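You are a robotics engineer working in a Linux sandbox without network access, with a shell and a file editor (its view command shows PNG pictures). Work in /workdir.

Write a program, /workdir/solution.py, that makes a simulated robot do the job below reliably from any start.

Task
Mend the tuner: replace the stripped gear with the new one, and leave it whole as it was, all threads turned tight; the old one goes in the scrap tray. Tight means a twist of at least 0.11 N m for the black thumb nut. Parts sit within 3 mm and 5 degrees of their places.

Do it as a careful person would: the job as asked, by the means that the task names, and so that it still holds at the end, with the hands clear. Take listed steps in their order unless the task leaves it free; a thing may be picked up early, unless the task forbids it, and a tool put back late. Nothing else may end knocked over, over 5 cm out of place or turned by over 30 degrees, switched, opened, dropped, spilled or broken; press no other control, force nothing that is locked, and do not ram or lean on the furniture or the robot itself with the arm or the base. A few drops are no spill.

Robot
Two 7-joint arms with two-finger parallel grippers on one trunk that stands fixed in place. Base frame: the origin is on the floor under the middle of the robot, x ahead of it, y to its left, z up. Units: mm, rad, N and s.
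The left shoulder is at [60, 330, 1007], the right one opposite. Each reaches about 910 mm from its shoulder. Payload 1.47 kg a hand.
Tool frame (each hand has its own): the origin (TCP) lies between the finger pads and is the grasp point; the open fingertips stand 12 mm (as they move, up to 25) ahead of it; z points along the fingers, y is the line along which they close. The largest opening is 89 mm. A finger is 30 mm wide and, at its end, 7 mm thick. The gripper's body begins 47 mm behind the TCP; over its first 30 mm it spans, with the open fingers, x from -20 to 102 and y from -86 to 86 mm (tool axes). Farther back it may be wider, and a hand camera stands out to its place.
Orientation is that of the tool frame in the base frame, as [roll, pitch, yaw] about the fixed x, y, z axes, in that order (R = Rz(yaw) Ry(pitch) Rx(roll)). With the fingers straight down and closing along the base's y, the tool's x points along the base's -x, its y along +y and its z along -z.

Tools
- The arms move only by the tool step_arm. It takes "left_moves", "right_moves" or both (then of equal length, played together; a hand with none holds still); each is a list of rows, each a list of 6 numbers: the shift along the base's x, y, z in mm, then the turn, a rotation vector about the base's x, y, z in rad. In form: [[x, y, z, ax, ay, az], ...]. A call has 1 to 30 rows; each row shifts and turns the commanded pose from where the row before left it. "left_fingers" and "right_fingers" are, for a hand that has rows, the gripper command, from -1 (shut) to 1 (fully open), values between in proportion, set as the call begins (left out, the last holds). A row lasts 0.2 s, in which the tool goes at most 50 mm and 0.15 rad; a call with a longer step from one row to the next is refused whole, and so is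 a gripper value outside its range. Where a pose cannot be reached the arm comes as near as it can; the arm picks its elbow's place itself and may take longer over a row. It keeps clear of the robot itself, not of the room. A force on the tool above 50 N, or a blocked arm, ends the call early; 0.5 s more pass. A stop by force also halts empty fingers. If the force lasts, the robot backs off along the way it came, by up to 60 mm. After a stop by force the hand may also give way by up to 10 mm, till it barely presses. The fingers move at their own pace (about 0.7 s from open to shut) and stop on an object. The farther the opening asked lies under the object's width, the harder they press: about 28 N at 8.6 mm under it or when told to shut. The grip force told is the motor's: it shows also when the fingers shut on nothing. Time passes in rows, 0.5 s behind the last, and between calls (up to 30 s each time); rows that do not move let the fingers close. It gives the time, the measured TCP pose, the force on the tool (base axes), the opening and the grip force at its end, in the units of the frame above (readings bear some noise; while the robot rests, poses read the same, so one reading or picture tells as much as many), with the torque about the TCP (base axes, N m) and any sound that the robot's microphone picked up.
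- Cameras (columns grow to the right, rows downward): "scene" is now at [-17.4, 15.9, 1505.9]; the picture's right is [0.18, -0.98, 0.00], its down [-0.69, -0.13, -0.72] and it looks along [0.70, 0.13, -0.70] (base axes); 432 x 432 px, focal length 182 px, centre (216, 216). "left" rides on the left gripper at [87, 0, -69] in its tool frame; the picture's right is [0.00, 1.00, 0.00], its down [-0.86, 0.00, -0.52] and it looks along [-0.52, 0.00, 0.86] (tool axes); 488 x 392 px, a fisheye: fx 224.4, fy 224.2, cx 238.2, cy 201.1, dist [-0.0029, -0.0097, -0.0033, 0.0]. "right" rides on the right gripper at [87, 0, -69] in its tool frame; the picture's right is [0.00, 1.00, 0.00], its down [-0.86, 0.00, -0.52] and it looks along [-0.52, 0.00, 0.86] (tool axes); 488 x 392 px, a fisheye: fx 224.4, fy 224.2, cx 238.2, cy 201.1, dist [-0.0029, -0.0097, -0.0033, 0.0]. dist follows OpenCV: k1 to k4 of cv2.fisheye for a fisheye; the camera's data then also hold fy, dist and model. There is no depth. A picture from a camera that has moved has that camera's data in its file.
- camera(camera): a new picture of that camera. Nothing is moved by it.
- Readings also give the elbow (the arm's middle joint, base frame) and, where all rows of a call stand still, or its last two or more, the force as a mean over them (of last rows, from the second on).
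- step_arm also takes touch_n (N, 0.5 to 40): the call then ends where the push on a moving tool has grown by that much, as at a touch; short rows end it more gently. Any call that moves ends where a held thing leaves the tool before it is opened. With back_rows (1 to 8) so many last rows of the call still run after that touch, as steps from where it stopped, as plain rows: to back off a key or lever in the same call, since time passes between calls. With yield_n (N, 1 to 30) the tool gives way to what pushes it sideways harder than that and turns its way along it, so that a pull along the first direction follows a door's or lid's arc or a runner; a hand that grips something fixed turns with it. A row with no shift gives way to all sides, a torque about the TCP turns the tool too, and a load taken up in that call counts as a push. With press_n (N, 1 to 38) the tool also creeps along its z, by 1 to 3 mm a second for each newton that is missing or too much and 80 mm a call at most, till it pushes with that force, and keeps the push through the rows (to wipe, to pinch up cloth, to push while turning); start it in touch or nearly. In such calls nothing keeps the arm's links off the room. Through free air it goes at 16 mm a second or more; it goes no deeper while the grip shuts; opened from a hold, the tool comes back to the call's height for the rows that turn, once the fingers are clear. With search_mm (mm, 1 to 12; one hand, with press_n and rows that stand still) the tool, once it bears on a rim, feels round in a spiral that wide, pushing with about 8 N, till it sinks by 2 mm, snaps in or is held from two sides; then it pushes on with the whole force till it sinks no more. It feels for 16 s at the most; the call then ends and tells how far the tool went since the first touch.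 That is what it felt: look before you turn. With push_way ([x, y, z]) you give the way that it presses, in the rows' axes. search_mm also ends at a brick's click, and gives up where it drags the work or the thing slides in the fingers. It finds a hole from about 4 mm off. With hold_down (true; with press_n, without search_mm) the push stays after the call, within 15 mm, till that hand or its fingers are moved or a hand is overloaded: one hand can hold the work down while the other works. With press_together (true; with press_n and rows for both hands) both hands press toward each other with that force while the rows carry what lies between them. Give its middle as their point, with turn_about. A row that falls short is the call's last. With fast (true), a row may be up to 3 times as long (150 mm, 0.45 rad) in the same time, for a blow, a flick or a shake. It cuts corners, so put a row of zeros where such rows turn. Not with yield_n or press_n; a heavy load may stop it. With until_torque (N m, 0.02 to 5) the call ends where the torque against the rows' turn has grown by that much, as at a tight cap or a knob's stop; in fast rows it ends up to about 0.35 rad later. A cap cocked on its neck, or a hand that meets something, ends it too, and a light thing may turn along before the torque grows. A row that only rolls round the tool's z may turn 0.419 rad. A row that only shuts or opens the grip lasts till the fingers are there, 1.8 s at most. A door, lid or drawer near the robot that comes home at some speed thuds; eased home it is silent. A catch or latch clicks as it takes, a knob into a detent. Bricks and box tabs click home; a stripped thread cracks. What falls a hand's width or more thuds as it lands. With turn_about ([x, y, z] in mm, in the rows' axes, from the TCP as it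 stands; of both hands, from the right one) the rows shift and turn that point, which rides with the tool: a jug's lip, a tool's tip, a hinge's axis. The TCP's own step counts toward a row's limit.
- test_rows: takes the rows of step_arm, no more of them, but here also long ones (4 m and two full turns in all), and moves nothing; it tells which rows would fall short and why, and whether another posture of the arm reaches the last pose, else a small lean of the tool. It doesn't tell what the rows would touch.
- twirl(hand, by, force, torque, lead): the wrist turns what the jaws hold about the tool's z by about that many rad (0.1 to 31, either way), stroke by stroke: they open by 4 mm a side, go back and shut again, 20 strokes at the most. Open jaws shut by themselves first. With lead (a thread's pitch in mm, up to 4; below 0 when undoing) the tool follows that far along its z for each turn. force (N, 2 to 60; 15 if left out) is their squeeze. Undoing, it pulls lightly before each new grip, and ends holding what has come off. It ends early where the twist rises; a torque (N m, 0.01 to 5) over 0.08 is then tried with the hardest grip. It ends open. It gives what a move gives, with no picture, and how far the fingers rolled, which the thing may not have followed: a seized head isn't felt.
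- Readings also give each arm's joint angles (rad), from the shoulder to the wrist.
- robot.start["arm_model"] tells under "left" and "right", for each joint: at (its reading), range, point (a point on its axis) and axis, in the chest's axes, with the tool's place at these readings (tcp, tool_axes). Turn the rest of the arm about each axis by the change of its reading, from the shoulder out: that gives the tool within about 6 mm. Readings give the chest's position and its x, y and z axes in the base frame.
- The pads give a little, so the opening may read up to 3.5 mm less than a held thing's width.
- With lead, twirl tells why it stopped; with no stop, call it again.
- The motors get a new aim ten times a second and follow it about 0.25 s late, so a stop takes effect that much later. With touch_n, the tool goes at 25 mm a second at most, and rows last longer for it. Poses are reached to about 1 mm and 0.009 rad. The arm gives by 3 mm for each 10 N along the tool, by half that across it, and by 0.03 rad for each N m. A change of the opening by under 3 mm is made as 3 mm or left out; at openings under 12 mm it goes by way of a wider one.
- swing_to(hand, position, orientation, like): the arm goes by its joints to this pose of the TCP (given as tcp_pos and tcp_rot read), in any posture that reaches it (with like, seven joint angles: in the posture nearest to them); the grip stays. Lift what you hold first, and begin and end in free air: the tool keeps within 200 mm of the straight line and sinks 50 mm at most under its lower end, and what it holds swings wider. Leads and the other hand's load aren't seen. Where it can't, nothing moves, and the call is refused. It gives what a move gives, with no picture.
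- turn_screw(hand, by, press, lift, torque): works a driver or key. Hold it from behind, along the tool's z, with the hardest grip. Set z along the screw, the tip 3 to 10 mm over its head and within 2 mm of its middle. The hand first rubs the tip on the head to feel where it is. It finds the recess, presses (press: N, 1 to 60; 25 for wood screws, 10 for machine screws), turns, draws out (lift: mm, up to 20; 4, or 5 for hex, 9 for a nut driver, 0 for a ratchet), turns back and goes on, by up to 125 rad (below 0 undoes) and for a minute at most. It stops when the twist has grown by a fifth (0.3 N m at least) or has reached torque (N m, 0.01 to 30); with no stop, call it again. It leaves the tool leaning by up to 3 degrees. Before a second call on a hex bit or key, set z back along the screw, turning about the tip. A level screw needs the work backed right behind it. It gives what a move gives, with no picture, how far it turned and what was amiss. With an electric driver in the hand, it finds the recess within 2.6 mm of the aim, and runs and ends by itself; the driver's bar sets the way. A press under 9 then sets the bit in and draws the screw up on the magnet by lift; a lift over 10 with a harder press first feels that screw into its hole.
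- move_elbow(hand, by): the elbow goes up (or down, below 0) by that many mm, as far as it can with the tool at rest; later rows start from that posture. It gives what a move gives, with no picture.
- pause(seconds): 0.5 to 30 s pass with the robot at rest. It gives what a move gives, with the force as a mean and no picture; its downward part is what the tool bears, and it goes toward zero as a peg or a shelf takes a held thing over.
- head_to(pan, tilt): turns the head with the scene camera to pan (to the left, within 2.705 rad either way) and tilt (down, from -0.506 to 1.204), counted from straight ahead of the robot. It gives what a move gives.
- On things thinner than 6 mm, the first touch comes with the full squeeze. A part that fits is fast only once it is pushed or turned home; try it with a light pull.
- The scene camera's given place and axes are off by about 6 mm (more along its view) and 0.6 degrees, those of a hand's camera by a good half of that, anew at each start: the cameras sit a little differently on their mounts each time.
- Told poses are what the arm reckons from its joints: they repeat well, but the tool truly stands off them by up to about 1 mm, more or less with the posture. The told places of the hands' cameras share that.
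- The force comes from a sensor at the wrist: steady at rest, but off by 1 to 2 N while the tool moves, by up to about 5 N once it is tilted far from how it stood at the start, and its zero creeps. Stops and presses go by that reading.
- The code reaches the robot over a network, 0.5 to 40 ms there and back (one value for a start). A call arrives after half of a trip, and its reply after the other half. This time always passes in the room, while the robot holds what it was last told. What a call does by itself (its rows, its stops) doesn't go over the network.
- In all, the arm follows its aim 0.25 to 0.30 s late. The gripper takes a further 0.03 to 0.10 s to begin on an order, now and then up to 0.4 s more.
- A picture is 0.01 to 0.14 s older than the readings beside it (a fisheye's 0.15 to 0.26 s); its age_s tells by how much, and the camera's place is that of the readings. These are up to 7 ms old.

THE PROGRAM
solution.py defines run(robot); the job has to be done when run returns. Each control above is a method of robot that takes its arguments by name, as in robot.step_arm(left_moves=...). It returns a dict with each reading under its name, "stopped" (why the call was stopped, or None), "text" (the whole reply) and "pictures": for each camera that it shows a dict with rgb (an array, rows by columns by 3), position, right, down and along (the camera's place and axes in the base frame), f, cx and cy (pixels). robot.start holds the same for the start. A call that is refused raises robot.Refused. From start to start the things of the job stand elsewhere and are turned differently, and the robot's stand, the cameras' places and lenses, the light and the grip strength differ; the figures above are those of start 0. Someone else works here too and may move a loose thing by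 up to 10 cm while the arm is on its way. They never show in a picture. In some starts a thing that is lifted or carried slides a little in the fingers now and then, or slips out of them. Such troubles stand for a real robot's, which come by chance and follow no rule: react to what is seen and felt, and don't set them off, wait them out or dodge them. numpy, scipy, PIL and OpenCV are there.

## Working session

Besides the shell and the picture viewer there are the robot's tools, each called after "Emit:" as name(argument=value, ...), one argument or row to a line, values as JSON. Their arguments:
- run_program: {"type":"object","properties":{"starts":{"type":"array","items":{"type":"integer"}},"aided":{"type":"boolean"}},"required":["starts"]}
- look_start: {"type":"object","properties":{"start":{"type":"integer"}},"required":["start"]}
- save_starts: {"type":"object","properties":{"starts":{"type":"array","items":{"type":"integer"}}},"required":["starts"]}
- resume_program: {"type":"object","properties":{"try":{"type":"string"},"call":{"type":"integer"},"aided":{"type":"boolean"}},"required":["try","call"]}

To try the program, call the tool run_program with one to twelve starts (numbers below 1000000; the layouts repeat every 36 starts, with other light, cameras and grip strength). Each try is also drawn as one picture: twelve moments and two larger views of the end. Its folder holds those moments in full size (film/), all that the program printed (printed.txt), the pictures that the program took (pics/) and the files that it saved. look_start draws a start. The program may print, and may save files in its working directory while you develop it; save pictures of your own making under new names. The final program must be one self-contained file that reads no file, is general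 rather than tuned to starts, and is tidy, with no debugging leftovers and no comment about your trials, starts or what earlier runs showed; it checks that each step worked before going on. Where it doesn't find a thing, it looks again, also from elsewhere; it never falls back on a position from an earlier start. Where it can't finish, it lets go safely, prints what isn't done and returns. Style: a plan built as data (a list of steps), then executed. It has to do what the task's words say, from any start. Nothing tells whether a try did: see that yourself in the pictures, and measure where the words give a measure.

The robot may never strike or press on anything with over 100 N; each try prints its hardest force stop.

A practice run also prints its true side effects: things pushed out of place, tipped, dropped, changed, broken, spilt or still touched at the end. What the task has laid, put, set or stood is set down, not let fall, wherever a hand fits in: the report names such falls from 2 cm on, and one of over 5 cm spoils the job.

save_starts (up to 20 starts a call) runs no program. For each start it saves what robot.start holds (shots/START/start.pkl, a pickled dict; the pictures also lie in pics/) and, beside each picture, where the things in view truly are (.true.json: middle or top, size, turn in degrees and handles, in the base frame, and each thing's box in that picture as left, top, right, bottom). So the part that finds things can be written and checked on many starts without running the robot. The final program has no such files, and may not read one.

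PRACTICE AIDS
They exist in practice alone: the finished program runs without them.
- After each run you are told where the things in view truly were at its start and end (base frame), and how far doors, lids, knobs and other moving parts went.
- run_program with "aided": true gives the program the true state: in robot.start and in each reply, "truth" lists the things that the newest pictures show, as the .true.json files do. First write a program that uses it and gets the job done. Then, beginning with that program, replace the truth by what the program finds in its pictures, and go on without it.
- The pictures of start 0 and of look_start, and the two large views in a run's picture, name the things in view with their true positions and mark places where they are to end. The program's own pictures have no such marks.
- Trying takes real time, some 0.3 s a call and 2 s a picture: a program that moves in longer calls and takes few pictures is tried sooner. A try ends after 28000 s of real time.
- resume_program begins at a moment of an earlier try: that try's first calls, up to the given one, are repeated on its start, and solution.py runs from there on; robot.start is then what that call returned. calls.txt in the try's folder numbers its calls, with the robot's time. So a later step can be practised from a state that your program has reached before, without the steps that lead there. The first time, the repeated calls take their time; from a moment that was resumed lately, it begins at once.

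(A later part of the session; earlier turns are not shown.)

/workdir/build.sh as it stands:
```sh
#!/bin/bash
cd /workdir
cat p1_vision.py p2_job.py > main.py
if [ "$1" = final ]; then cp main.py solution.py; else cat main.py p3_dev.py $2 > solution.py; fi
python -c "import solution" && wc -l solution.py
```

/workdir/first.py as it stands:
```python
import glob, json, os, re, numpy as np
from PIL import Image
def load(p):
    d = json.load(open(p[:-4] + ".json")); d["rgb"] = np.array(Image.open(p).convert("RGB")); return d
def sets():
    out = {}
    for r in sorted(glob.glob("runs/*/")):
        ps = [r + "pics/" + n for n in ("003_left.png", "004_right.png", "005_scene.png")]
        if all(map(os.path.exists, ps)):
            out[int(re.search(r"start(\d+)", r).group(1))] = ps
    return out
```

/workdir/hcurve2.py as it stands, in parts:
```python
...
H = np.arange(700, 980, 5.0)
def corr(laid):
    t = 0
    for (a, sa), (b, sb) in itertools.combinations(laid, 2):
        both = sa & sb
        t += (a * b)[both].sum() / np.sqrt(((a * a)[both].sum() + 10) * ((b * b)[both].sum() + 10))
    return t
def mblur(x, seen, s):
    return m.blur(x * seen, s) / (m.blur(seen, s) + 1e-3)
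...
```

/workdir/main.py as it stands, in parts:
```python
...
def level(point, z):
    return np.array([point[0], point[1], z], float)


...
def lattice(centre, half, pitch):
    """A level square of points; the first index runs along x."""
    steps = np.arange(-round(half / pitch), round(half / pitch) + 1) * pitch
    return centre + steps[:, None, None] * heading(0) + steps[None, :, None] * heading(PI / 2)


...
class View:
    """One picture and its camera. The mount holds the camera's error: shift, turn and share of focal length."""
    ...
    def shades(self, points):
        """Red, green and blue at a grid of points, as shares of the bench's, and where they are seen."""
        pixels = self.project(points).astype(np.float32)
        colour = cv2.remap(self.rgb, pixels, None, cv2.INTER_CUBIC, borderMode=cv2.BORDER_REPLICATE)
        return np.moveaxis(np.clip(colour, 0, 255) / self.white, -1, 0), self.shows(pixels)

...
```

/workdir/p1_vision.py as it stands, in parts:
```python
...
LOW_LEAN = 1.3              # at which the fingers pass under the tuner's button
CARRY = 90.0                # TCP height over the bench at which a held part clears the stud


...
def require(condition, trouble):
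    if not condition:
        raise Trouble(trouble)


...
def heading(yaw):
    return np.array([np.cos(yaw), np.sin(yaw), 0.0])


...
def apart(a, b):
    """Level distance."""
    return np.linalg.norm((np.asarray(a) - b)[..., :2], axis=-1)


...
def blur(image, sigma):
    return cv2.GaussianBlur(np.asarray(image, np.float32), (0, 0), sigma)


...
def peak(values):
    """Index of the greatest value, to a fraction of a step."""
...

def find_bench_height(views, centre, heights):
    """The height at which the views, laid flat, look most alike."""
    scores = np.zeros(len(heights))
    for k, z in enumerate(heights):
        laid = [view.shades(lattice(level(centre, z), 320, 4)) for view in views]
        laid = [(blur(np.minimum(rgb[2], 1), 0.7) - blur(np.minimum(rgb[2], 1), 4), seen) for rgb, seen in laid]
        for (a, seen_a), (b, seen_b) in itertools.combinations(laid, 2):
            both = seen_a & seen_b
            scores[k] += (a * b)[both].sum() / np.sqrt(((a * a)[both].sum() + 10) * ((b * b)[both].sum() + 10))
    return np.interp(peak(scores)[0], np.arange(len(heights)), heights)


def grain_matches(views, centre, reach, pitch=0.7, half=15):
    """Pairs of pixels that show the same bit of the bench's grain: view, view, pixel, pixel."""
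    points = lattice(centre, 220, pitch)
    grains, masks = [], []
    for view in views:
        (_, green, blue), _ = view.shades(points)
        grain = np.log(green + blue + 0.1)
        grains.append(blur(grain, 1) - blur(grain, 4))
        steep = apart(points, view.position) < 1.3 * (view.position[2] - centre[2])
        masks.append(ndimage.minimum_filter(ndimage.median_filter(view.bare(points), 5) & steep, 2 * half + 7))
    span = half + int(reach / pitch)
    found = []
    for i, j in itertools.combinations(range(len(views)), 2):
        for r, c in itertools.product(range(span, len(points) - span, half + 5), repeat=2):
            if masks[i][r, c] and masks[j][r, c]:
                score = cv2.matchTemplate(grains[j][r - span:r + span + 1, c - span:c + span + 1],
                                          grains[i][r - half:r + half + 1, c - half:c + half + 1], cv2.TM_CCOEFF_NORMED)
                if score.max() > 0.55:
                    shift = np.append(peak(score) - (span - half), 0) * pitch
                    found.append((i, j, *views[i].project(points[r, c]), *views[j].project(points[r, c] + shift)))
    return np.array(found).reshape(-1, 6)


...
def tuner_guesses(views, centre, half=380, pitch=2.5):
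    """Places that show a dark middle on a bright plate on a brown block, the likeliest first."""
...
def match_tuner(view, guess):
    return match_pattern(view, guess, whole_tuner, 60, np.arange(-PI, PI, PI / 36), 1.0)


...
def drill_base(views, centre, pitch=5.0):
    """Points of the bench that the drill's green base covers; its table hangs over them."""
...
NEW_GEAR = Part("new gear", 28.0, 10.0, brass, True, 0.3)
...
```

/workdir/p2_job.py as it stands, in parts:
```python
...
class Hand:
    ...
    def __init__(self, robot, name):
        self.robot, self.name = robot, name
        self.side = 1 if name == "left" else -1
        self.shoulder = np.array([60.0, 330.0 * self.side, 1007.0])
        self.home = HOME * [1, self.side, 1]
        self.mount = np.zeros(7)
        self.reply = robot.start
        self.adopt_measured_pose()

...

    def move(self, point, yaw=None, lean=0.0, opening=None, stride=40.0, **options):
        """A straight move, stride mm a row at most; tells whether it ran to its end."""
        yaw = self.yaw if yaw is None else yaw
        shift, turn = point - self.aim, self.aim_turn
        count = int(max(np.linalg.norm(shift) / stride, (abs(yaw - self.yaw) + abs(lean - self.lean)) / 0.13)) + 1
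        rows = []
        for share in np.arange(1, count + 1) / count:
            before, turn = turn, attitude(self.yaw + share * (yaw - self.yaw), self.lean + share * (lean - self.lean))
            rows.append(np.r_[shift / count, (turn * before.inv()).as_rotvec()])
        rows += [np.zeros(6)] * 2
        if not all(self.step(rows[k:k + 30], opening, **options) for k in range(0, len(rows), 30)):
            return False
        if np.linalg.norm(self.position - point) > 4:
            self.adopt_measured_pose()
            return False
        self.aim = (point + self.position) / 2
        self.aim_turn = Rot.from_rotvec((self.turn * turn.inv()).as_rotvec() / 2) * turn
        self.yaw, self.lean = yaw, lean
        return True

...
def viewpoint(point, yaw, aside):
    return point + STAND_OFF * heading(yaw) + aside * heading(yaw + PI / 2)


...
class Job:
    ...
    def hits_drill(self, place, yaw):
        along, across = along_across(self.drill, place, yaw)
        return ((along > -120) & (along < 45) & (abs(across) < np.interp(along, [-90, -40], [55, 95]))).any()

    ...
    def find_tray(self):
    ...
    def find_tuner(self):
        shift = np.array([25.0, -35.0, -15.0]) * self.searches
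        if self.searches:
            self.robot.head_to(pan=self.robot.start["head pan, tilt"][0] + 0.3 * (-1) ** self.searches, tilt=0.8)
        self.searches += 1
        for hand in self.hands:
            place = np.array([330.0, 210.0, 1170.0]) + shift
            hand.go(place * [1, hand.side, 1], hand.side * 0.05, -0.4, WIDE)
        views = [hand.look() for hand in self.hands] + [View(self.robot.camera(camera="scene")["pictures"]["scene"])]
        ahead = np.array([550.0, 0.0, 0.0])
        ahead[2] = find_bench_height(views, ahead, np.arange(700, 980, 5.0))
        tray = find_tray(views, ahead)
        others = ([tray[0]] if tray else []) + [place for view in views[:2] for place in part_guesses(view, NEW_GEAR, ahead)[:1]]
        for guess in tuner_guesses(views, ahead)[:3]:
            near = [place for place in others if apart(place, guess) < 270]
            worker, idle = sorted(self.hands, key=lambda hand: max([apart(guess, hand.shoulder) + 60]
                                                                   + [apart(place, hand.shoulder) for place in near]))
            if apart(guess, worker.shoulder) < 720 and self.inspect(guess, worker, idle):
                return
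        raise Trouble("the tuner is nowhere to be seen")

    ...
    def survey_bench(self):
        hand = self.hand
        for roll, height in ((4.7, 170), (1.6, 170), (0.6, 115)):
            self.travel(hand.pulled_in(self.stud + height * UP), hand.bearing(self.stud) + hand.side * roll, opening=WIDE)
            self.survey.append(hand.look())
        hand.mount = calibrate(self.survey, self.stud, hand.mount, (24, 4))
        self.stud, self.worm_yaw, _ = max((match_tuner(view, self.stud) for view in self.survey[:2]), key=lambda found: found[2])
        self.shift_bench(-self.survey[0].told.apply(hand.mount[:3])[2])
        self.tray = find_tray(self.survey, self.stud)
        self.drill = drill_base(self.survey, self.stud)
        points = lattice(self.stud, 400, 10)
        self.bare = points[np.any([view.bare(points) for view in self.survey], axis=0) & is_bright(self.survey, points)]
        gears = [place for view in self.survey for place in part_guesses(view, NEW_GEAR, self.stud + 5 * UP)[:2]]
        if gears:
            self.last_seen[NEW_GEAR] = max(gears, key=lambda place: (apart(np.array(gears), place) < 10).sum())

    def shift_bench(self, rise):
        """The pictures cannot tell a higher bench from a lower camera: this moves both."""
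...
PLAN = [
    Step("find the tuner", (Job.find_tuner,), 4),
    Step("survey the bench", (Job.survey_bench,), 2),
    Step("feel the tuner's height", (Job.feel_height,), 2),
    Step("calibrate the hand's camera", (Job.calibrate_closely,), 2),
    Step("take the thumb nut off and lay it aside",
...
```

View /workdir/v/c.png

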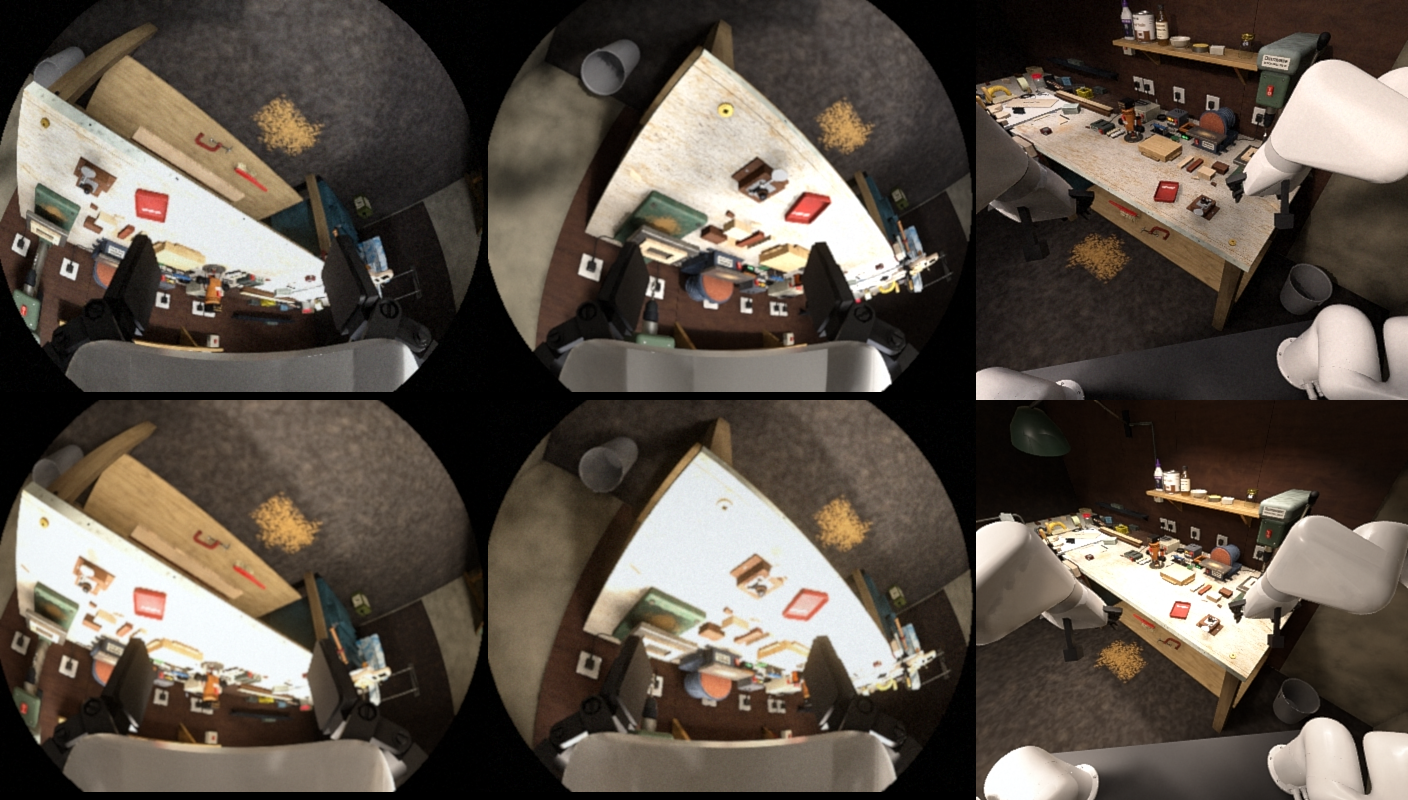

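```bash
cd /workdir; for r in 042 043 044 045 046; do echo $r; cat runs/${r}_start101/printed.txt | cut -c1-200 | head -8; ls runs/${r}_start101 | head -8 | tr '\n' ' '; done; grep -h -B3 -A3 "passed its limit" runs/030_start18/log.txt | cut -c1-200; awk '{printf "%s:%s:%s ", $1,$2,substr($4,1,4)}' runs/041_start101/calls.txt | cut -c1-1500
```

```text
042
The tuner is mended.
t=435 real=437
calls.txt film film.png log.txt pics printed.txt solution.py state041.pk 043
297.9 stopped in row 10 (left hand): it sank and bears again, or is held from two sides; the commanded pose is now the measured one [533.3, -4.6, 926.5] [-0.2, 0.3, 0.6]
calls.txt film film.png printed.txt solution.py 044
clock: 433.6
left_tcp_pos: [531.0, -6.9, 935.1]
left_tcp_rot: [-3.139, 0.003, -2.391]
left_ft_force: [-0.6, 0.1, -0.7]
left_moment: [0.05, -0.07, -0.02]
left_opening: 17.5
left_grasp_force: 28.0
left_joint angles: [0.141, 0.45, 0.588, 1.62, -0.271, 1.152, -1.597]
calls.txt film film.png printed.txt solution.py 045
457.8 None [359.7, 200.1, 1139.6] [-0.5, 0.1, -0.5] [0.02, -0.08, -0.01]
calls.txt film film.png printed.txt solution.py 046
426.2 stopped in row 7 (left hand): the torque grew by the amount asked; the commanded pose is now the measured one [530.7, -7.3, 935.6] [-0.9, 0.7, -0.5] [-0.01, -0.06, -0.02] 17.5
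calls.txt film film.png printed.txt solution.py  487.7 find_part (v69, v70) thumb nut [567.11  56.66 864.2 ] -> Pose[[566.66  56.52 864.37] yaw 152.4 tilt -1.38 fit 0.46]
 487.7 part_guesses v70 thumb nut [565.61  56.66 864.2 ] 150 -> ([625.61  -0.34 864.2 ], [511.61  97.16 864.2 ], [487.61  73.16 864.2 ], [549.11 134.66 864.2 ], [532.61 118.16 864.2 ])
 487.7 choose_grip  thumb nut Pose[[566.66  56.52 864.37] yaw 152.4 tilt -1.38 fit 0.46] (v69, v70) -> (2.66, 0.00, 9.00, False)
 493.1 #305 STOP stopped in row 3 (left hand): the force on the tool passed its limit at 50 N (the readings are from after the  ([558.3, 61.0, 927.7], [-0.2, 0.4, 2.8], [-0.05, 0.0, -0.01])
 493.1 #305 TEXT stops so far: 1, the hardest at 50 N
 493.1 TROUBLE the hand did not get where it was sent @ f/fetch/pick_up/take/go
 493.1 #305 ==== get the hand clear
--
 524.7 find_part (v78, v77) thumb nut [567.26  56.79 864.2 ] -> Pose[[566.92  57.57 867.24] yaw 323.3 tilt 1.39 fit 0.47]
 524.7 choose_grip  thumb nut Pose[[566.92  57.57 867.24] yaw 323.3 tilt 1.39 fit 0.47] (v77, v78) -> (2.50, 0.00, 9.00, False)
 529.5 #329 TEXT stops so far: 1, the hardest at 50 N
 530.5 #330 STOP stopped in row 3 (left hand): the force on the tool passed its limit at 62 N (the readings are from after the  ([559.8, 62.8, 927.9], [-0.8, 0.6, 2.0], [0.0, 0.02, 0.0])
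 530.5 #330 TEXT stops so far: 2, the hardest at 62 N
 530.5 TROUBLE the hand did not get where it was sent @ f/fetch/pick_up/take/go
 530.5 #330 ==== get the hand clear
1:1.8:step 2:3.5:step 3:3.6:came 4:3.6:came 5:3.7:came 6:7.6:step 7:10.7:swin 8:12.9:step 9:13.0:came 10:14.6:step 11:14.6:came 12:19.2:step 13:19.3:came 14:25.1:step 15:25.1:came 16:27.7:step 17:27.7:came 18:39.9:step 19:41.0:step 20:46.9:step 21:48.3:step 22:49.5:step 23:52.2:step 24:53.4:step 25:60.0:step 26:61.6:step 27:61.6:came 28:65.2:step 29:65.9:step 30:67.1:step 31:67.1:came 32:68.7:step 33:69.9:step 34:69.9:came 35:71.5:step 36:72.7:step 37:72.7:came 38:74.3:step 39:75.5:step 40:75.5:came 41:77.5:step 42:90.1:step 43:90.2:came 44:91.6:step 45:93.4:step 46:94.5:step 47:95.7:step 48:96.5:step 49:97.5:step 50:100.8:step 51:101.9:step 52:102.9:step 53:103.7:step 54:104.4:step 55:105.2:step 56:108.4:step 57:109.3:step 58:112.7:step 59:113.9:step 60:115.1:step 61:118.4:step 62:119.4:step 63:122.8:step 64:124.0:step 65:124.9:step 66:128.3:step 67:129.3:step 68:132.7:step 69:133.8:step 70:134.8:step 71:138.3:step 72:139.2:step 73:142.6:step 74:143.8:step 75:145.2:step 76:148.5:step 77:149.5:step 78:152.9:step 79:154.1:step 80:155.0:step 81:158.4:step 82:159.4:step 83:162.7:step 84:163.9:step 85:164.9:step 86:166.8:step 87:167.8:step 88:169.8:step 89:171.0:step 90:171.9:step 91:175.3:step 92:176.9:step 93:178.5:step 94:179.8:step 95:181.3:step 96:182.9:step 97:184.9:step 98:187.8:step 99:188.8:step 100:190.8:step 101:192.4:step 102:192.4:came 103:194.0:step 104:194.0:came 105:198.7:step 106:198.7:came 107:201.7:step 108:201.8:came 109:203.4:step 110:204.6:step 111:206.6:ste
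```

```bash
cd /workdir; grep -h "stops so far" runs/04[2-6]_start101/printed.txt | head -3; cat > hcurve3.py <<'E'
import first, main as m, numpy as np, itertools, pickle, cv2, glob, json, os
from multiprocessing import Pool
from hcurve2 import corr, mblur
cv2.setNumThreads(1)
def truth(k):
    for f in glob.glob(f"shots/{k % 36}/pics/*.true.json"):
        d = json.load(open(f)); d = d if isinstance(d, list) else d.get("things", d)
        for t in d:
            if t["name"] == "black thumb nut": return np.array(t["centre"], float)
def one(item):
    k, ps = item
    r = os.path.dirname(ps[0]); two = sorted(glob.glob(r + "/0*.png"))
    two = [p for p in two if int(os.path.basename(p)[:3]) > 5 and "scene" not in p][:2]
    views = [m.View(first.load(p)) for p in two]
    st = truth(k); H = np.arange(770, 951, 3.0); out = []
    for z in H:
        laid = [view.shades(m.lattice(m.level(st, z), 320, 4)) for view in views]
        row = []
        for s1, s2 in ((0.7, 4), (2.5, 15)):
            for f in (lambda rgb: np.minimum(rgb[2], 1), lambda rgb: np.clip(rgb[0] - rgb[1], 0, 1) * 3):
                row.append(corr([(mblur(f(rgb), seen, s1) - mblur(f(rgb), seen, s2), seen) for rgb, seen in laid]))
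        out.append(row)
    return np.array(out)
if __name__ == "__main__":
    s = first.sets(); s.pop(137); H = np.arange(770, 951, 3.0)
    print(truth(0), truth(101))
    with Pool(2) as p: r = dict(zip(s, p.map(one, s.items())))
    for w in ([1,0,0,0],[0,1,0,0],[0,0,1,0],[0,0,0,1],[0,0,1,1],[1,1,0,0],[1,1,1,1]):
        t = {k: sc @ np.array(w) for k, sc in r.items()}
        e = np.array([H[x.argmax()] for x in t.values()])
        print(w, np.sort(e)[[0,1,2,35,-3,-2,-1]], round(e.std(),1))
E
time python hcurve3.py
```

```text
[601.  64. 914.] [530.  -7. 914.]multiprocessing.pool.RemoteTraceback: 
"""
Traceback (most recent call last):
  File "/workdir/hcurve3.py", line 17, in one
    laid = [view.shades(m.lattice(m.level(st, z), 320, 4)) for view in views]
                                  ~~~~~~~^^^^^^^
  File "/workdir/main.py", line 63, in level
    return np.array([point[0], point[1], z], float)
                     ~~~~~^^^
TypeError: 'NoneType' object is not subscriptable
"""

The above exception was the direct cause of the following exception:

Traceback (most recent call last):
  File "/workdir/hcurve3.py", line 27, in <module>
    with Pool(2) as p: r = dict(zip(s, p.map(one, s.items())))
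                                       ~~~~~^^^^^^^^^^^^^^^^
TypeError: 'NoneType' object is not subscriptable

real	0m30.450s
user	0m53.736s
sys	0m0.382s
```

```bash
cd /workdir; python - <<'E'
import glob, json
for k in range(36):
    names=set()
    for f in glob.glob(f"shots/{k}/pics/*.true.json"):
        d = json.load(open(f)); d = d if isinstance(d, list) else d.get("things", d)
        names |= {t["name"] for t in d}
    if "black thumb nut" not in names: print(k, names)
print(open(glob.glob("shots/0/pics/*scene.true.json")[0]).read()[:1500])
E
```

```text
11 {'drill quill', 'new gear', 'drill switch', 'scrap tray inside', 'stripped gear', 'open gear tuner', 'drill feed lever'}
{"time_s": 0.0, "things": [{"name": "new gear", "centre": [483.0, -13.0, 865.0], "size": [28.0, 28.0, 10.0], "yaw": 122.0, "tilt": 0, "foot_top_z": [860.0, 870.0], "box": [240, 239, 246, 245]}, {"name": "black thumb nut", "centre": [601.0, 64.0, 914.0], "size": [18.0, 18.0, 8.0], "yaw": -135.0, "tilt": 0, "foot_top_z": [910.0, 918.0]}, {"name": "stripped gear", "centre": [601.0, 64.0, 905.0], "size": [28.0, 28.0, 10.0], "yaw": -135.0, "tilt": 0, "foot_top_z": [900.0, 910.0]}, {"name": "scrap tray inside", "top": [731.0, 137.0, 864.0], "size": [80.0, 110.0], "yaw": -140.0}, {"name": "maple chip", "centre": [566.0, -226.0, 864.0], "size": [39.0, 18.0, 7.0], "yaw": -158.0, "tilt": 0, "foot_top_z": [860.0, 867.0]}, {"name": "drill switch", "centre": [717.0, -165.0, 1249.0], "moves": "turns", "axis": [0.71, 0.71, 0.0], "pivot": [720.0, -168.0, 1250.0], "now": -12.0, "shut_open": [-12.0, 12.0], "box": [296, 129, 303, 138]}, {"name": "open gear tuner", "centre": [577.0, 76.0, 893.0], "size": [57.0, 99.0, 47.0], "yaw": -135.0, "tilt": 0, "foot_top_z": [870.0, 917.0], "box": [217, 212, 236, 226]},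 {"name": "drill feed lever", "centre": [705.0, -267.0, 1306.0], "handles": [[660.0, -253.0, 1385.0]], "moves": "turns", "axis": [-0.71, -0.71, 0.0], "pivot": [738.0, -280.0, 1245.0], "now": -0.0, "shut_open": [0.0, 100.0], "box": [344, 86, 357, 93]}, {"name": "drill chuck", "centre": [757.0, -205.0, 1137.0], "moves": "turns", "axis": [0.0, 0.0, -1.0], "pivot": [757.0, -205.0, 1135.0], "now":
```

```bash
cd /workdir; sed -i 's/if t\["name"\] == "black thumb nut"/if t["name"] in ("black thumb nut", "stripped gear")/' hcurve3.py; time python hcurve3.py
```

```text
[601.  64. 914.] [530.  -7. 914.]
[1, 0, 0, 0] [857. 857. 857. 866. 875. 875. 878.] 4.7
[0, 1, 0, 0] [866. 866. 866. 875. 884. 884. 887.] 4.5
[0, 0, 1, 0] [845. 851. 851. 863. 872. 872. 872.] 6.5
[0, 0, 0, 1] [854. 857. 860. 872. 878. 881. 881.] 5.0
[0, 0, 1, 1] [854. 854. 857. 866. 872. 875. 875.] 4.8
[1, 1, 0, 0] [860. 860. 863. 872. 881. 881. 881.] 4.7
[1, 1, 1, 1] [860. 860. 860. 872. 881. 881. 881.] 5.0
real	0m28.106s
user	0m54.823s
sys	0m0.449s
```

```bash
cd /workdir; cp p1_vision.py p1_vision.py.bak55; cp p2_job.py p2_job.py.bak55; python - <<'E'
s = open("p1_vision.py").read()
old = s[s.index("def find_bench_height"):s.index("def grain_matches")]
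new = '''def likeness(maps):
    """How well the light and dark patches of several maps agree; each comes with where it is seen."""
    patches = []
    for values, seen in maps:
        near, wide = (blur(values * seen, sigma) / (blur(seen, sigma) + 1e-3) for sigma in (2.5, 15))
        patches.append((near - wide, seen))
    total = 0
    for (a, seen_a), (b, seen_b) in itertools.combinations(patches, 2):
        a, b = a[seen_a & seen_b], b[seen_a & seen_b]
        total += a @ b / np.sqrt((a @ a + 10) * (b @ b + 10))
    return total


def find_bench_height(views, centre, heights):
    """The height at which the views, laid flat, look most alike in brightness and in redness."""
    scores = []
    for z in heights:
        laid = [view.shades(lattice(level(centre, z), 320, 4)) for view in views]
        scores.append(likeness((np.minimum(blue, 1), seen) for (_, _, blue), seen in laid)
                      + likeness((3 * np.clip(red - green, 0, 1), seen) for (red, green, _), seen in laid))
    require(0 < np.argmax(scores) < len(heights) - 1, "the views show no bench")
    return np.interp(peak(np.array(scores))[0], np.arange(len(heights)), heights)


'''
open("p1_vision.py", "w").write(s.replace(old, new))
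E
./build.sh final; cat > fcheck.py <<'E'
import first, main as m, numpy as np, cv2, pickle
from multiprocessing import Pool
from hcurve3 import truth
cv2.setNumThreads(1)
def one(item):
    k, ps = item
    views = [m.View(first.load(p)) for p in ps]
    ahead = np.array([550., 0, 0]); ahead[2] = m.find_bench_height(views, ahead, np.arange(700, 980, 5.0))
    st = truth(k); g = m.tuner_guesses(views, ahead)[:3]
    fits = [[m.match_tuner(v, x) for v in views] for x in g]
    dr = m.drill_base(views, ahead)
    return dict(z=ahead[2], st=st, g=g, fits=fits, drill=dr, tray=m.find_tray(views, ahead))
if __name__ == "__main__":
    s = first.sets()
    with Pool(2) as p: r = dict(zip(s, p.map(one, s.items())))
    pickle.dump(r, open("fcheck.pk", "wb"))
    print("z", np.round(np.sort([x["z"] for x in r.values()])[[0,1,-2,-1]]), "tray found", sum(x["tray"] is not None for x in r.values()))
    for k, x in sorted(r.items()):
        d = [int(m.apart(g, x["st"])) for g in x["g"]]
        if d[0] > 25: print("first guess wrong", k, d)
    right = [(k, sorted(round(float(f[2]), 2) for f in fs)) for k, x in r.items() for g, fs in zip(x["g"], x["fits"]) if m.apart(g, x["st"]) < 25]
    wrong = [(k, sorted(round(float(f[2]), 2) for f in fs)) for k, x in r.items() for g, fs in zip(x["g"], x["fits"]) if m.apart(g, x["st"]) > 90]
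    print(sorted(right, key=lambda t: t[1][-1])[:6]); print(sorted(wrong, key=lambda t: -t[1][-1])[:6])
    print("drill pts", np.sort([len(x["drill"]) for x in r.values()])[[0,1,2,36,-1]], "nearest", np.sort([int(m.apart(x["drill"], x["st"]).min()) for x in r.values() if len(x["drill"])]))
E
time python fcheck.py
```

```text
1596 solution.py
z [849. 851. 875. 875.] tray found 41
first guess wrong 34 [49, 231, 213]
first guess wrong 45 [26, 252, 235]
[(106, [0.4, 0.42, 0.44]), (30, [0.4, 0.43, 0.48]), (47, [0.42, 0.45, 0.48]), (8, [0.42, 0.46, 0.49]), (116, [0.42, 0.45, 0.49]), (210, [0.42, 0.45, 0.49])]
[(203, [0.44, 0.45, 0.56]), (203, [0.41, 0.44, 0.56]), (109, [0.43, 0.47, 0.55]), (109, [0.42, 0.44, 0.55]), (34, [0.4, 0.43, 0.54]), (34, [0.42, 0.43, 0.54])]
drill pts [ 435  437  565 1112 1814] nearest [138 154 157 158 158 158 159 161 161 161 162 163 163 164 164 164 164 166
 166 166 166 166 166 167 168 168 169 169 171 171 172 172 172 172 172 174
 175 175 175 175 175 175 175 176 176 177 179 179 179 180 180 181 181 181
 182 182 183 183 184 184 185 186 190 192 192 193 193 197 216 219 223 266]
real	0m51.978s
user	1m41.731s
sys	0m1.186s
```

```bash
cd /workdir; python - <<'E'
s = open("p1_vision.py").read()
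a = "CARRY = 90.0                # TCP height over the bench at which a held part clears the stud\n"
assert a in s
s = s.replace(a, a + "STRIDE = 24.0               # of a row in free air\nWARY_TOUCH = 12.0           # N at which a hand stops while the bench is not yet surveyed\n")
open("p1_vision.py", "w").write(s)
s = open("p2_job.py").read()
def rep(a, b, n=1):
    global s
    assert s.count(a) == n, (a, s.count(a))
    s = s.replace(a, b)
rep("stride=40.0", "stride=STRIDE", 2)
rep("        self.mount = np.zeros(7)\n", "        self.mount = np.zeros(7)\n        self.wary = True\n")
rep("        rows += [np.zeros(6)] * 2\n", "        rows += [np.zeros(6)] * 2\n        if self.wary:\n            options.setdefault(\"touch_n\", WARY_TOUCH)\n")
rep("        tray = find_tray(views, ahead)\n", "        self.drill = drill_base(views, ahead)\n        tray = find_tray(views, ahead)\n")
rep("""            self.last_seen[NEW_GEAR] = max(gears, key=lambda place: (apart(np.array(gears), place) < 10).sum())
""", """            self.last_seen[NEW_GEAR] = max(gears, key=lambda place: (apart(np.array(gears), place) < 10).sum())
        hand.wary = False
""")
open("p2_job.py", "w").write(s)
E
grep -n "stride=" p2_job.py | cut -c1-150; cat > x8.py <<'E'

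PLAN[:] = PLAN[:3]
E
./build.sh dev x8.py; python - <<'E'
import pickle, main as m, numpy as np
r = pickle.load(open("fcheck.pk","rb"))
class J(m.Job):
    def __init__(s): pass
bad = 0
for k, x in r.items():
    j = J(); j.drill = x["drill"]
    for side in (1, -1):
        sh = np.array([60, 330*side, 1007.]); g = x["g"][0]
        yaw = np.arctan2(*(g-sh)[1::-1]) + side*np.pi
        h = [j.hits_drill(m.viewpoint(g+30*m.heading(yaw), yaw, a), yaw) for a in (40,-40)]
        if any(h): print(k, side, h, end=" | ")
E
```

```text
89:    def move(self, point, yaw=None, lean=0.0, opening=None, stride=STRIDE, **options):
111:    def go(self, point, yaw=None, lean=0.0, opening=None, stride=STRIDE):
116:        return not self.move(level(self.aim, z), self.yaw, self.lean, stride=stride, touch_n=touch)
236:            hand.move(hand.aim - 55 * hand.turn.apply(UP), hand.yaw, hand.lean, stride=10)
237:        if not hand.move(level(hand.aim, height), hand.yaw, hand.lean, stride=15):
238:            hand.go(hand.pulled_in(level(hand.aim, height)), stride=15)
469:        require(hand.move(before, yaw, lean, stride=5, touch_n=8), "the fingers met something on their way down")
474:        hand.move(place, yaw, lean, stride=5, touch_n=4)
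501:        hand.go(hand.aim + way + TIP_GAP * UP, yaw, LOW_LEAN, stride=6)
517:        if hand.move(place + 12 * UP, stride=5, touch_n=4):
520:                hand.move(hand.aim + stroke, stride=3, **({"press_n": 4} if touched else {"touch_n": 6}))
540:        hand.go(place + 32 * UP, yaw, lean, stride=15)
622:        if hand.move(seat + (STUD_TOP + 1) * UP, yaw, stride=1.5, touch_n=touch):
647:        require(hand.move(place, yaw, stride=4, touch_n=6), "the fingers met something beside the nut")
688:        hand.go(start + 4 * UP, stride=1.5)
691:            hand.go(start, stride=1)
796:        require(hand.move(spot + height * UP, stride=10, touch_n=4), "the free spot was not free")
1708 solution.py
```

Emit:
run_program(
  starts=[137,34,106,45,10,31],
)

```text
start 137: the program ran to its end; ended at 67 s after 23 calls; force stops 0; side effects: none; picture: runs/055_start137/film.png
truly, at the start (base frame, mm): new gear middle [339.0, -91.0, 865.0], turned -127.0 degrees; black thumb nut middle [530.0, -7.0, 914.0], turned -135.0 degrees; stripped gear middle [530.0, -7.0, 905.0], turned -135.0 degrees; scrap tray inside top [660.0, 72.0, 864.0], turned -103.0 degrees; drill switch middle [646.0, -236.0, 1249.0], turned to -12.0 degrees (shut -12.0, open 12.0); drill feed lever middle [634.0, -338.0, 1306.0], turned to -0.0 degrees (shut 0.0, open 100.0); drill quill middle [686.0, -276.0, 1210.0], slid to -0.0 (shut 0.0, open 60.0); drill chuck middle [686.0, -276.0, 1137.0], turned to 0.0 degrees (shut 0.0, open 360.0); maple chip middle [495.0, -297.0, 864.0], turned -158.0 degrees; open gear tuner middle [506.0, 5.0, 893.0], turned -135.0 degrees
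truly, at the end (base frame, mm): new gear middle [339.0, -91.0, 865.0], turned -127.0 degrees; black thumb nut middle [530.0, -7.0, 914.0], turned -135.0 degrees; stripped gear middle [530.0, -7.0, 905.0], turned -135.0 degrees; scrap tray inside top [660.0, 72.0, 864.0], turned -103.0 degrees; open gear tuner middle [506.0, 5.0, 893.0], turned -135.0 degrees; scrap tray middle [660.0, 72.0, 871.0], turned -103.0 degrees; walnut chip middle [672.0, -85.0, 865.0], turned -146.0 degrees; maple chip middle [732.0, -10.0, 865.0], turned -116.0 degrees; beige wood middle [742.0, -63.0, 883.0], slid to 0.0 (shut 0.0, open 15.0); maple heel block middle [742.0, -63.0, 875.0], turned -135.0 degrees; walnut heel block middle [774.0, -138.0, 875.0], turned -135.0 degrees; mahogany brace middle [822.0, -23.0, 869.0], turned -135.0 degrees; maple chip middle [495.0, -297.0, 864.0], turned -158.0 degrees; maple brace middle [857.0, 20.0, 869.0], turned -135.0 degrees; drill chuck middle [686.0, -276.0, 1137.0], turned to 0.0 degrees (shut 0.0, open 360.0); drill switch middle [646.0, -236.0, 1249.0], turned to -12.0 degrees (shut -12.0, open 12.0)
truly, parts that move: drill switch turns from -12 (shut) to 12 (open) degrees: -12 at the start, -12 to -12 on the way, -12 at the end; drill feed lever turns from 0 (shut) to 100 (open) degrees: -0 at the start, -0 to -0 on the way, -0 at the end; drill quill slides from 0 (shut) to 60 (open) mm: -0 at the start, -0 to -0 on the way, -0 at the end; drill chuck turns from 0 (shut) to 360 (open) degrees: 0 at the start, 0 to 0 on the way, 0 at the end; beige wood slides from 0 (shut) to 15 (open) mm: 0 at the start, 0 to 0 on the way, 0 at the end
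The tuner is mended.
t=67 real=58

start 34: the program ran to its end; ended at 70 s after 23 calls; force stops 0; side effects: none; picture: runs/055_start34/film.png
truly, at the start (base frame, mm): new gear middle [419.0, -218.0, 865.0], turned -25.0 degrees; black thumb nut middle [601.0, -148.0, 914.0], turned -135.0 degrees; stripped gear middle [601.0, -148.0, 905.0], turned -135.0 degrees; scrap tray inside top [719.0, -12.0, 864.0], turned -107.0 degrees; open gear tuner middle [577.0, -136.0, 893.0], turned -135.0 degrees; scrap tray middle [719.0, -12.0, 871.0], turned -107.0 degrees
truly, at the end (base frame, mm): new gear middle [419.0, -218.0, 865.0], turned -25.0 degrees; black thumb nut middle [601.0, -148.0, 914.0], turned -135.0 degrees; stripped gear middle [601.0, -148.0, 905.0], turned -135.0 degrees; scrap tray inside top [719.0, -12.0, 864.0], turned -107.0 degrees; open gear tuner middle [577.0, -136.0, 893.0], turned -135.0 degrees; walnut chip middle [743.0, -226.0, 865.0], turned -146.0 degrees; scrap tray middle [719.0, -12.0, 871.0], turned -107.0 degrees; maple chip middle [803.0, -152.0, 865.0], turned -116.0 degrees; beige wood middle [813.0, -205.0, 883.0], slid to 0.0 (shut 0.0, open 15.0); maple heel block middle [813.0, -205.0, 875.0], turned -135.0 degrees; walnut heel block middle [845.0, -279.0, 875.0], turned -135.0 degrees; mahogany brace middle [893.0, -164.0, 869.0], turned -135.0 degrees; maple chip middle [566.0, -438.0, 864.0], turned -158.0 degrees; maple brace middle [928.0, -122.0, 869.0], turned -135.0 degrees; drill chuck middle [757.0, -417.0, 1137.0], turned to 0.0 degrees (shut 0.0, open 360.0); drill switch middle [717.0, -378.0, 1249.0], turned to -12.0 degrees (shut -12.0, open 12.0)
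truly, parts that move: drill switch turns from -12 (shut) to 12 (open) degrees: -12 at the start, -12 to -12 on the way, -12 at the end; drill chuck turns from 0 (shut) to 360 (open) degrees: 0 at the start, 0 to 0 on the way, 0 at the end; drill quill slides from 0 (shut) to 60 (open) mm: -0 at the start, -0 to -0 on the way, -0 at the end; drill feed lever turns from 0 (shut) to 100 (open) degrees: -0 at the start, -0 to -0 on the way, -0 at the end; beige wood slides from 0 (shut) to 15 (open) mm: 0 at the start, 0 to 0 on the way, 0 at the end; beige wood slides from 0 (shut) to 4 (open) mm: 0 at the start, 0 to 0 on the way, 0 at the end
The tuner is mended.
t=70 real=60

start 106: the program ran to its end; ended at 69 s after 23 calls; force stops 0; side effects: none; picture: runs/055_start106/film.png
truly, at the start (base frame, mm): new gear middle [419.0, -218.0, 865.0], turned -25.0 degrees; black thumb nut middle [601.0, -148.0, 914.0], turned -135.0 degrees; stripped gear middle [601.0, -148.0, 905.0], turned -135.0 degrees; scrap tray inside top [719.0, -12.0, 864.0], turned -107.0 degrees; open gear tuner middle [577.0, -136.0, 893.0], turned -135.0 degrees; maple chip middle [566.0, -438.0, 864.0], turned -158.0 degrees; drill switch middle [717.0, -378.0, 1249.0], turned to -12.0 degrees (shut -12.0, open 12.0)
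truly, at the end (base frame, mm): new gear middle [419.0, -218.0, 865.0], turned -25.0 degrees; black thumb nut middle [601.0, -148.0, 914.0], turned -135.0 degrees; stripped gear middle [601.0, -148.0, 905.0], turned -135.0 degrees; scrap tray inside top [719.0, -12.0, 864.0], turned -107.0 degrees; open gear tuner middle [577.0, -136.0, 893.0], turned -135.0 degrees; walnut chip middle [743.0, -226.0, 865.0], turned -146.0 degrees; scrap tray middle [719.0, -12.0, 871.0], turned -107.0 degrees; maple chip middle [803.0, -152.0, 865.0], turned -116.0 degrees; beige wood middle [813.0, -205.0, 883.0], slid to 0.0 (shut 0.0, open 15.0); maple heel block middle [813.0, -205.0, 875.0], turned -135.0 degrees; walnut heel block middle [845.0, -279.0, 875.0], turned -135.0 degrees; mahogany brace middle [893.0, -164.0, 869.0], turned -135.0 degrees; maple chip middle [566.0, -438.0, 864.0], turned -158.0 degrees; maple brace middle [928.0, -122.0, 869.0], turned -135.0 degrees; drill chuck middle [757.0, -417.0, 1137.0], turned to 0.0 degrees (shut 0.0, open 360.0); drill switch middle [717.0, -378.0, 1249.0], turned to -12.0 degrees (shut -12.0, open 12.0)
truly, parts that move: drill switch turns from -12 (shut) to 12 (open) degrees: -12 at the start, -12 to -12 on the way, -12 at the end; drill chuck turns from 0 (shut) to 360 (open) degrees: 0 at the start, 0 to 0 on the way, 0 at the end; drill quill slides from 0 (shut) to 60 (open) mm: -0 at the start, -0 to -0 on the way, -0 at the end; drill feed lever turns from 0 (shut) to 100 (open) degrees: -0 at the start, -0 to -0 on the way, -0 at the end; beige wood slides from 0 (shut) to 15 (open) mm: 0 at the start, 0 to 0 on the way, 0 at the end; beige wood slides from 0 (shut) to 4 (open) mm: 0 at the start, 0 to 0 on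 the way, 0 at the end
The tuner is mended.
t=69 real=61

start 45: the program ran to its end; ended at 71 s after 24 calls; force stops 0; side effects: none; picture: runs/055_start45/film.png
truly, at the start (base frame, mm): new gear middle [568.0, -51.0, 865.0], turned -144.0 degrees; stripped gear middle [601.0, 64.0, 905.0], turned -135.0 degrees; scrap tray inside top [721.0, 140.0, 864.0], turned -160.0 degrees; open gear tuner middle [577.0, 76.0, 893.0], turned -135.0 degrees; drill switch middle [717.0, -166.0, 1249.0], turned to -12.0 degrees (shut -12.0, open 12.0); maple chip middle [566.0, -226.0, 864.0], turned -158.0 degrees; scrap tray middle [721.0, 140.0, 871.0], turned -160.0 degrees
truly, at the end (base frame, mm): new gear middle [568.0, -51.0, 865.0], turned -144.0 degrees; black thumb nut middle [601.0, 64.0, 914.0], turned -135.0 degrees; stripped gear middle [601.0, 64.0, 905.0], turned -135.0 degrees; scrap tray inside top [721.0, 140.0, 864.0], turned -160.0 degrees; open gear tuner middle [577.0, 76.0, 893.0], turned -135.0 degrees; scrap tray middle [721.0, 140.0, 871.0], turned -160.0 degrees; walnut chip middle [742.0, -14.0, 865.0], turned -146.0 degrees; maple chip middle [803.0, 60.0, 865.0], turned -116.0 degrees; maple heel block middle [813.0, 7.0, 875.0], turned -135.0 degrees; walnut heel block middle [845.0, -67.0, 875.0], turned -135.0 degrees; mahogany brace middle [893.0, 48.0, 869.0], turned -135.0 degrees; maple chip middle [566.0, -226.0, 864.0], turned -158.0 degrees; maple brace middle [928.0, 90.0, 869.0], turned -135.0 degrees; beige wood middle [928.0, 13.0, 869.0], slid to 0.0 (shut 0.0, open 4.0); drill chuck middle [757.0, -205.0, 1137.0], turned to 0.0 degrees (shut 0.0, open 360.0); drill switch middle [717.0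, -166.0, 1249.0], turned to -12.0 degrees (shut -12.0, open 12.0)
truly, parts that move: drill switch turns from -12 (shut) to 12 (open) degrees: -12 at the start, -12 to -12 on the way, -12 at the end; drill feed lever turns from 0 (shut) to 100 (open) degrees: -0 at the start, -0 to -0 on the way, -0 at the end; drill chuck turns from 0 (shut) to 360 (open) degrees: 0 at the start, 0 to 0 on the way, 0 at the end; drill quill slides from 0 (shut) to 60 (open) mm: -0 at the start, -0 to -0 on the way, -0 at the end; beige wood slides from 0 (shut) to 15 (open) mm: 0 at the start, 0 to 0 on the way, 0 at the end; beige wood slides from 0 (shut) to 4 (open) mm: 0 at the start, 0 to 0 on the way, 0 at the end
The tuner is mended.
t=71 real=58

start 10: the program ran to its end; ended at 75 s after 24 calls; force stops 0; side effects: none; picture: runs/055_start10/film.png
truly, at the start (base frame, mm): new gear middle [527.0, 27.0, 865.0], turned 173.0 degrees; black thumb nut middle [636.0, 28.0, 914.0], turned -135.0 degrees; stripped gear middle [636.0, 28.0, 905.0], turned -135.0 degrees; scrap tray inside top [739.0, 152.0, 864.0], turned -116.0 degrees; open gear tuner middle [612.0, 40.0, 893.0], turned -135.0 degrees; drill feed lever middle [740.0, -303.0, 1306.0], turned to -0.0 degrees (shut 0.0, open 100.0); maple chip middle [601.0, -262.0, 864.0], turned -158.0 degrees; drill chuck middle [792.0, -240.0, 1137.0], turned to 0.0 degrees (shut 0.0, open 360.0)
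truly, at the end (base frame, mm): new gear middle [527.0, 27.0, 865.0], turned 173.0 degrees; black thumb nut middle [636.0, 28.0, 914.0], turned -135.0 degrees; stripped gear middle [636.0, 28.0, 905.0], turned -135.0 degrees; scrap tray inside top [739.0, 152.0, 864.0], turned -116.0 degrees; open gear tuner middle [612.0, 40.0, 893.0], turned -135.0 degrees; scrap tray middle [739.0, 152.0, 871.0], turned -116.0 degrees; walnut chip middle [778.0, -49.0, 865.0], turned -146.0 degrees; maple chip middle [838.0, 25.0, 865.0], turned -116.0 degrees; maple heel block middle [849.0, -28.0, 875.0], turned -135.0 degrees; walnut heel block middle [880.0, -103.0, 875.0], turned -135.0 degrees; mahogany brace middle [928.0, 12.0, 869.0], turned -135.0 degrees; maple chip middle [601.0, -262.0, 864.0], turned -158.0 degrees; maple brace middle [963.0, 55.0, 869.0], turned -135.0 degrees; drill chuck middle [792.0, -240.0, 1137.0], turned to 0.0 degrees (shut 0.0, open 360.0); drill switch middle [752.0, -201.0, 1249.0], turned to -12.0 degrees (shut -12.0, open 12.0); drill quill middle [792.0, -240.0, 1210.0], slid to -0.0 (shut 0.0, open 60.0)
truly, parts that move: drill feed lever turns from 0 (shut) to 100 (open) degrees: -0 at the start, -0 to -0 on the way, -0 at the end; drill chuck turns from 0 (shut) to 360 (open) degrees: 0 at the start, 0 to 0 on the way, 0 at the end; drill switch turns from -12 (shut) to 12 (open) degrees: -12 at the start, -12 to -12 on the way, -12 at the end; drill quill slides from 0 (shut) to 60 (open) mm: -0 at the start, -0 to -0 on the way, -0 at the end; beige wood slides from 0 (shut) to 15 (open) mm: 0 at the start, 0 to 0 on the way, 0 at the end; beige wood slides from 0 (shut) to 4 (open) mm: 0 at the start, 0 to 0 on the way, 0 at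 the end
The tuner is mended.
t=75 real=60

start 31: the program ran to its end; ended at 70 s after 24 calls; force stops 0; side effects: none; picture: runs/055_start31/film.png
truly, at the start (base frame, mm): new gear middle [752.0, 35.0, 865.0], turned 53.0 degrees; black thumb nut middle [636.0, 28.0, 914.0], turned -135.0 degrees; stripped gear middle [636.0, 28.0, 905.0], turned -135.0 degrees; scrap tray inside top [712.0, 152.0, 864.0], turned -138.0 degrees; open gear tuner middle [612.0, 40.0, 893.0], turned -135.0 degrees; drill switch middle [752.0, -201.0, 1249.0], turned to -12.0 degrees (shut -12.0, open 12.0); maple chip middle [601.0, -262.0, 864.0], turned -158.0 degrees; drill feed lever middle [740.0, -303.0, 1306.0], turned to -0.0 degrees (shut 0.0, open 100.0)
truly, at the end (base frame, mm): new gear middle [752.0, 35.0, 865.0], turned 53.0 degrees; black thumb nut middle [636.0, 28.0, 914.0], turned -135.0 degrees; stripped gear middle [636.0, 28.0, 905.0], turned -135.0 degrees; scrap tray inside top [712.0, 152.0, 864.0], turned -138.0 degrees; open gear tuner middle [612.0, 40.0, 893.0], turned -135.0 degrees; scrap tray middle [712.0, 152.0, 871.0], turned -138.0 degrees; walnut chip middle [778.0, -49.0, 865.0], turned -146.0 degrees; maple chip middle [838.0, 25.0, 865.0], turned -116.0 degrees; maple heel block middle [849.0, -28.0, 875.0], turned -135.0 degrees; walnut heel block middle [880.0, -102.0, 875.0], turned -135.0 degrees; mahogany brace middle [928.0, 13.0, 869.0], turned -135.0 degrees; maple chip middle [601.0, -262.0, 864.0], turned -158.0 degrees; maple brace middle [963.0, 55.0, 869.0], turned -135.0 degrees; drill chuck middle [792.0, -240.0, 1137.0], turned to 0.0 degrees (shut 0.0, open 360.0); drill switch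 middle [752.0, -201.0, 1249.0], turned to -12.0 degrees (shut -12.0, open 12.0); drill quill middle [792.0, -240.0, 1210.0], slid to -0.0 (shut 0.0, open 60.0)
truly, parts that move: drill switch turns from -12 (shut) to 12 (open) degrees: -12 at the start, -12 to -12 on the way, -12 at the end; drill feed lever turns from 0 (shut) to 100 (open) degrees: -0 at the start, -0 to -0 on the way, -0 at the end; drill chuck turns from 0 (shut) to 360 (open) degrees: 0 at the start, 0 to 0 on the way, 0 at the end; drill quill slides from 0 (shut) to 60 (open) mm: -0 at the start, -0 to -0 on the way, -0 at the end; beige wood slides from 0 (shut) to 15 (open) mm: 0 at the start, 0 to 0 on the way, 0 at the end; beige wood slides from 0 (shut) to 4 (open) mm: 0 at the start, 0 to 0 on the way, 0 at the end
The tuner is mended.
t=70 real=63
```

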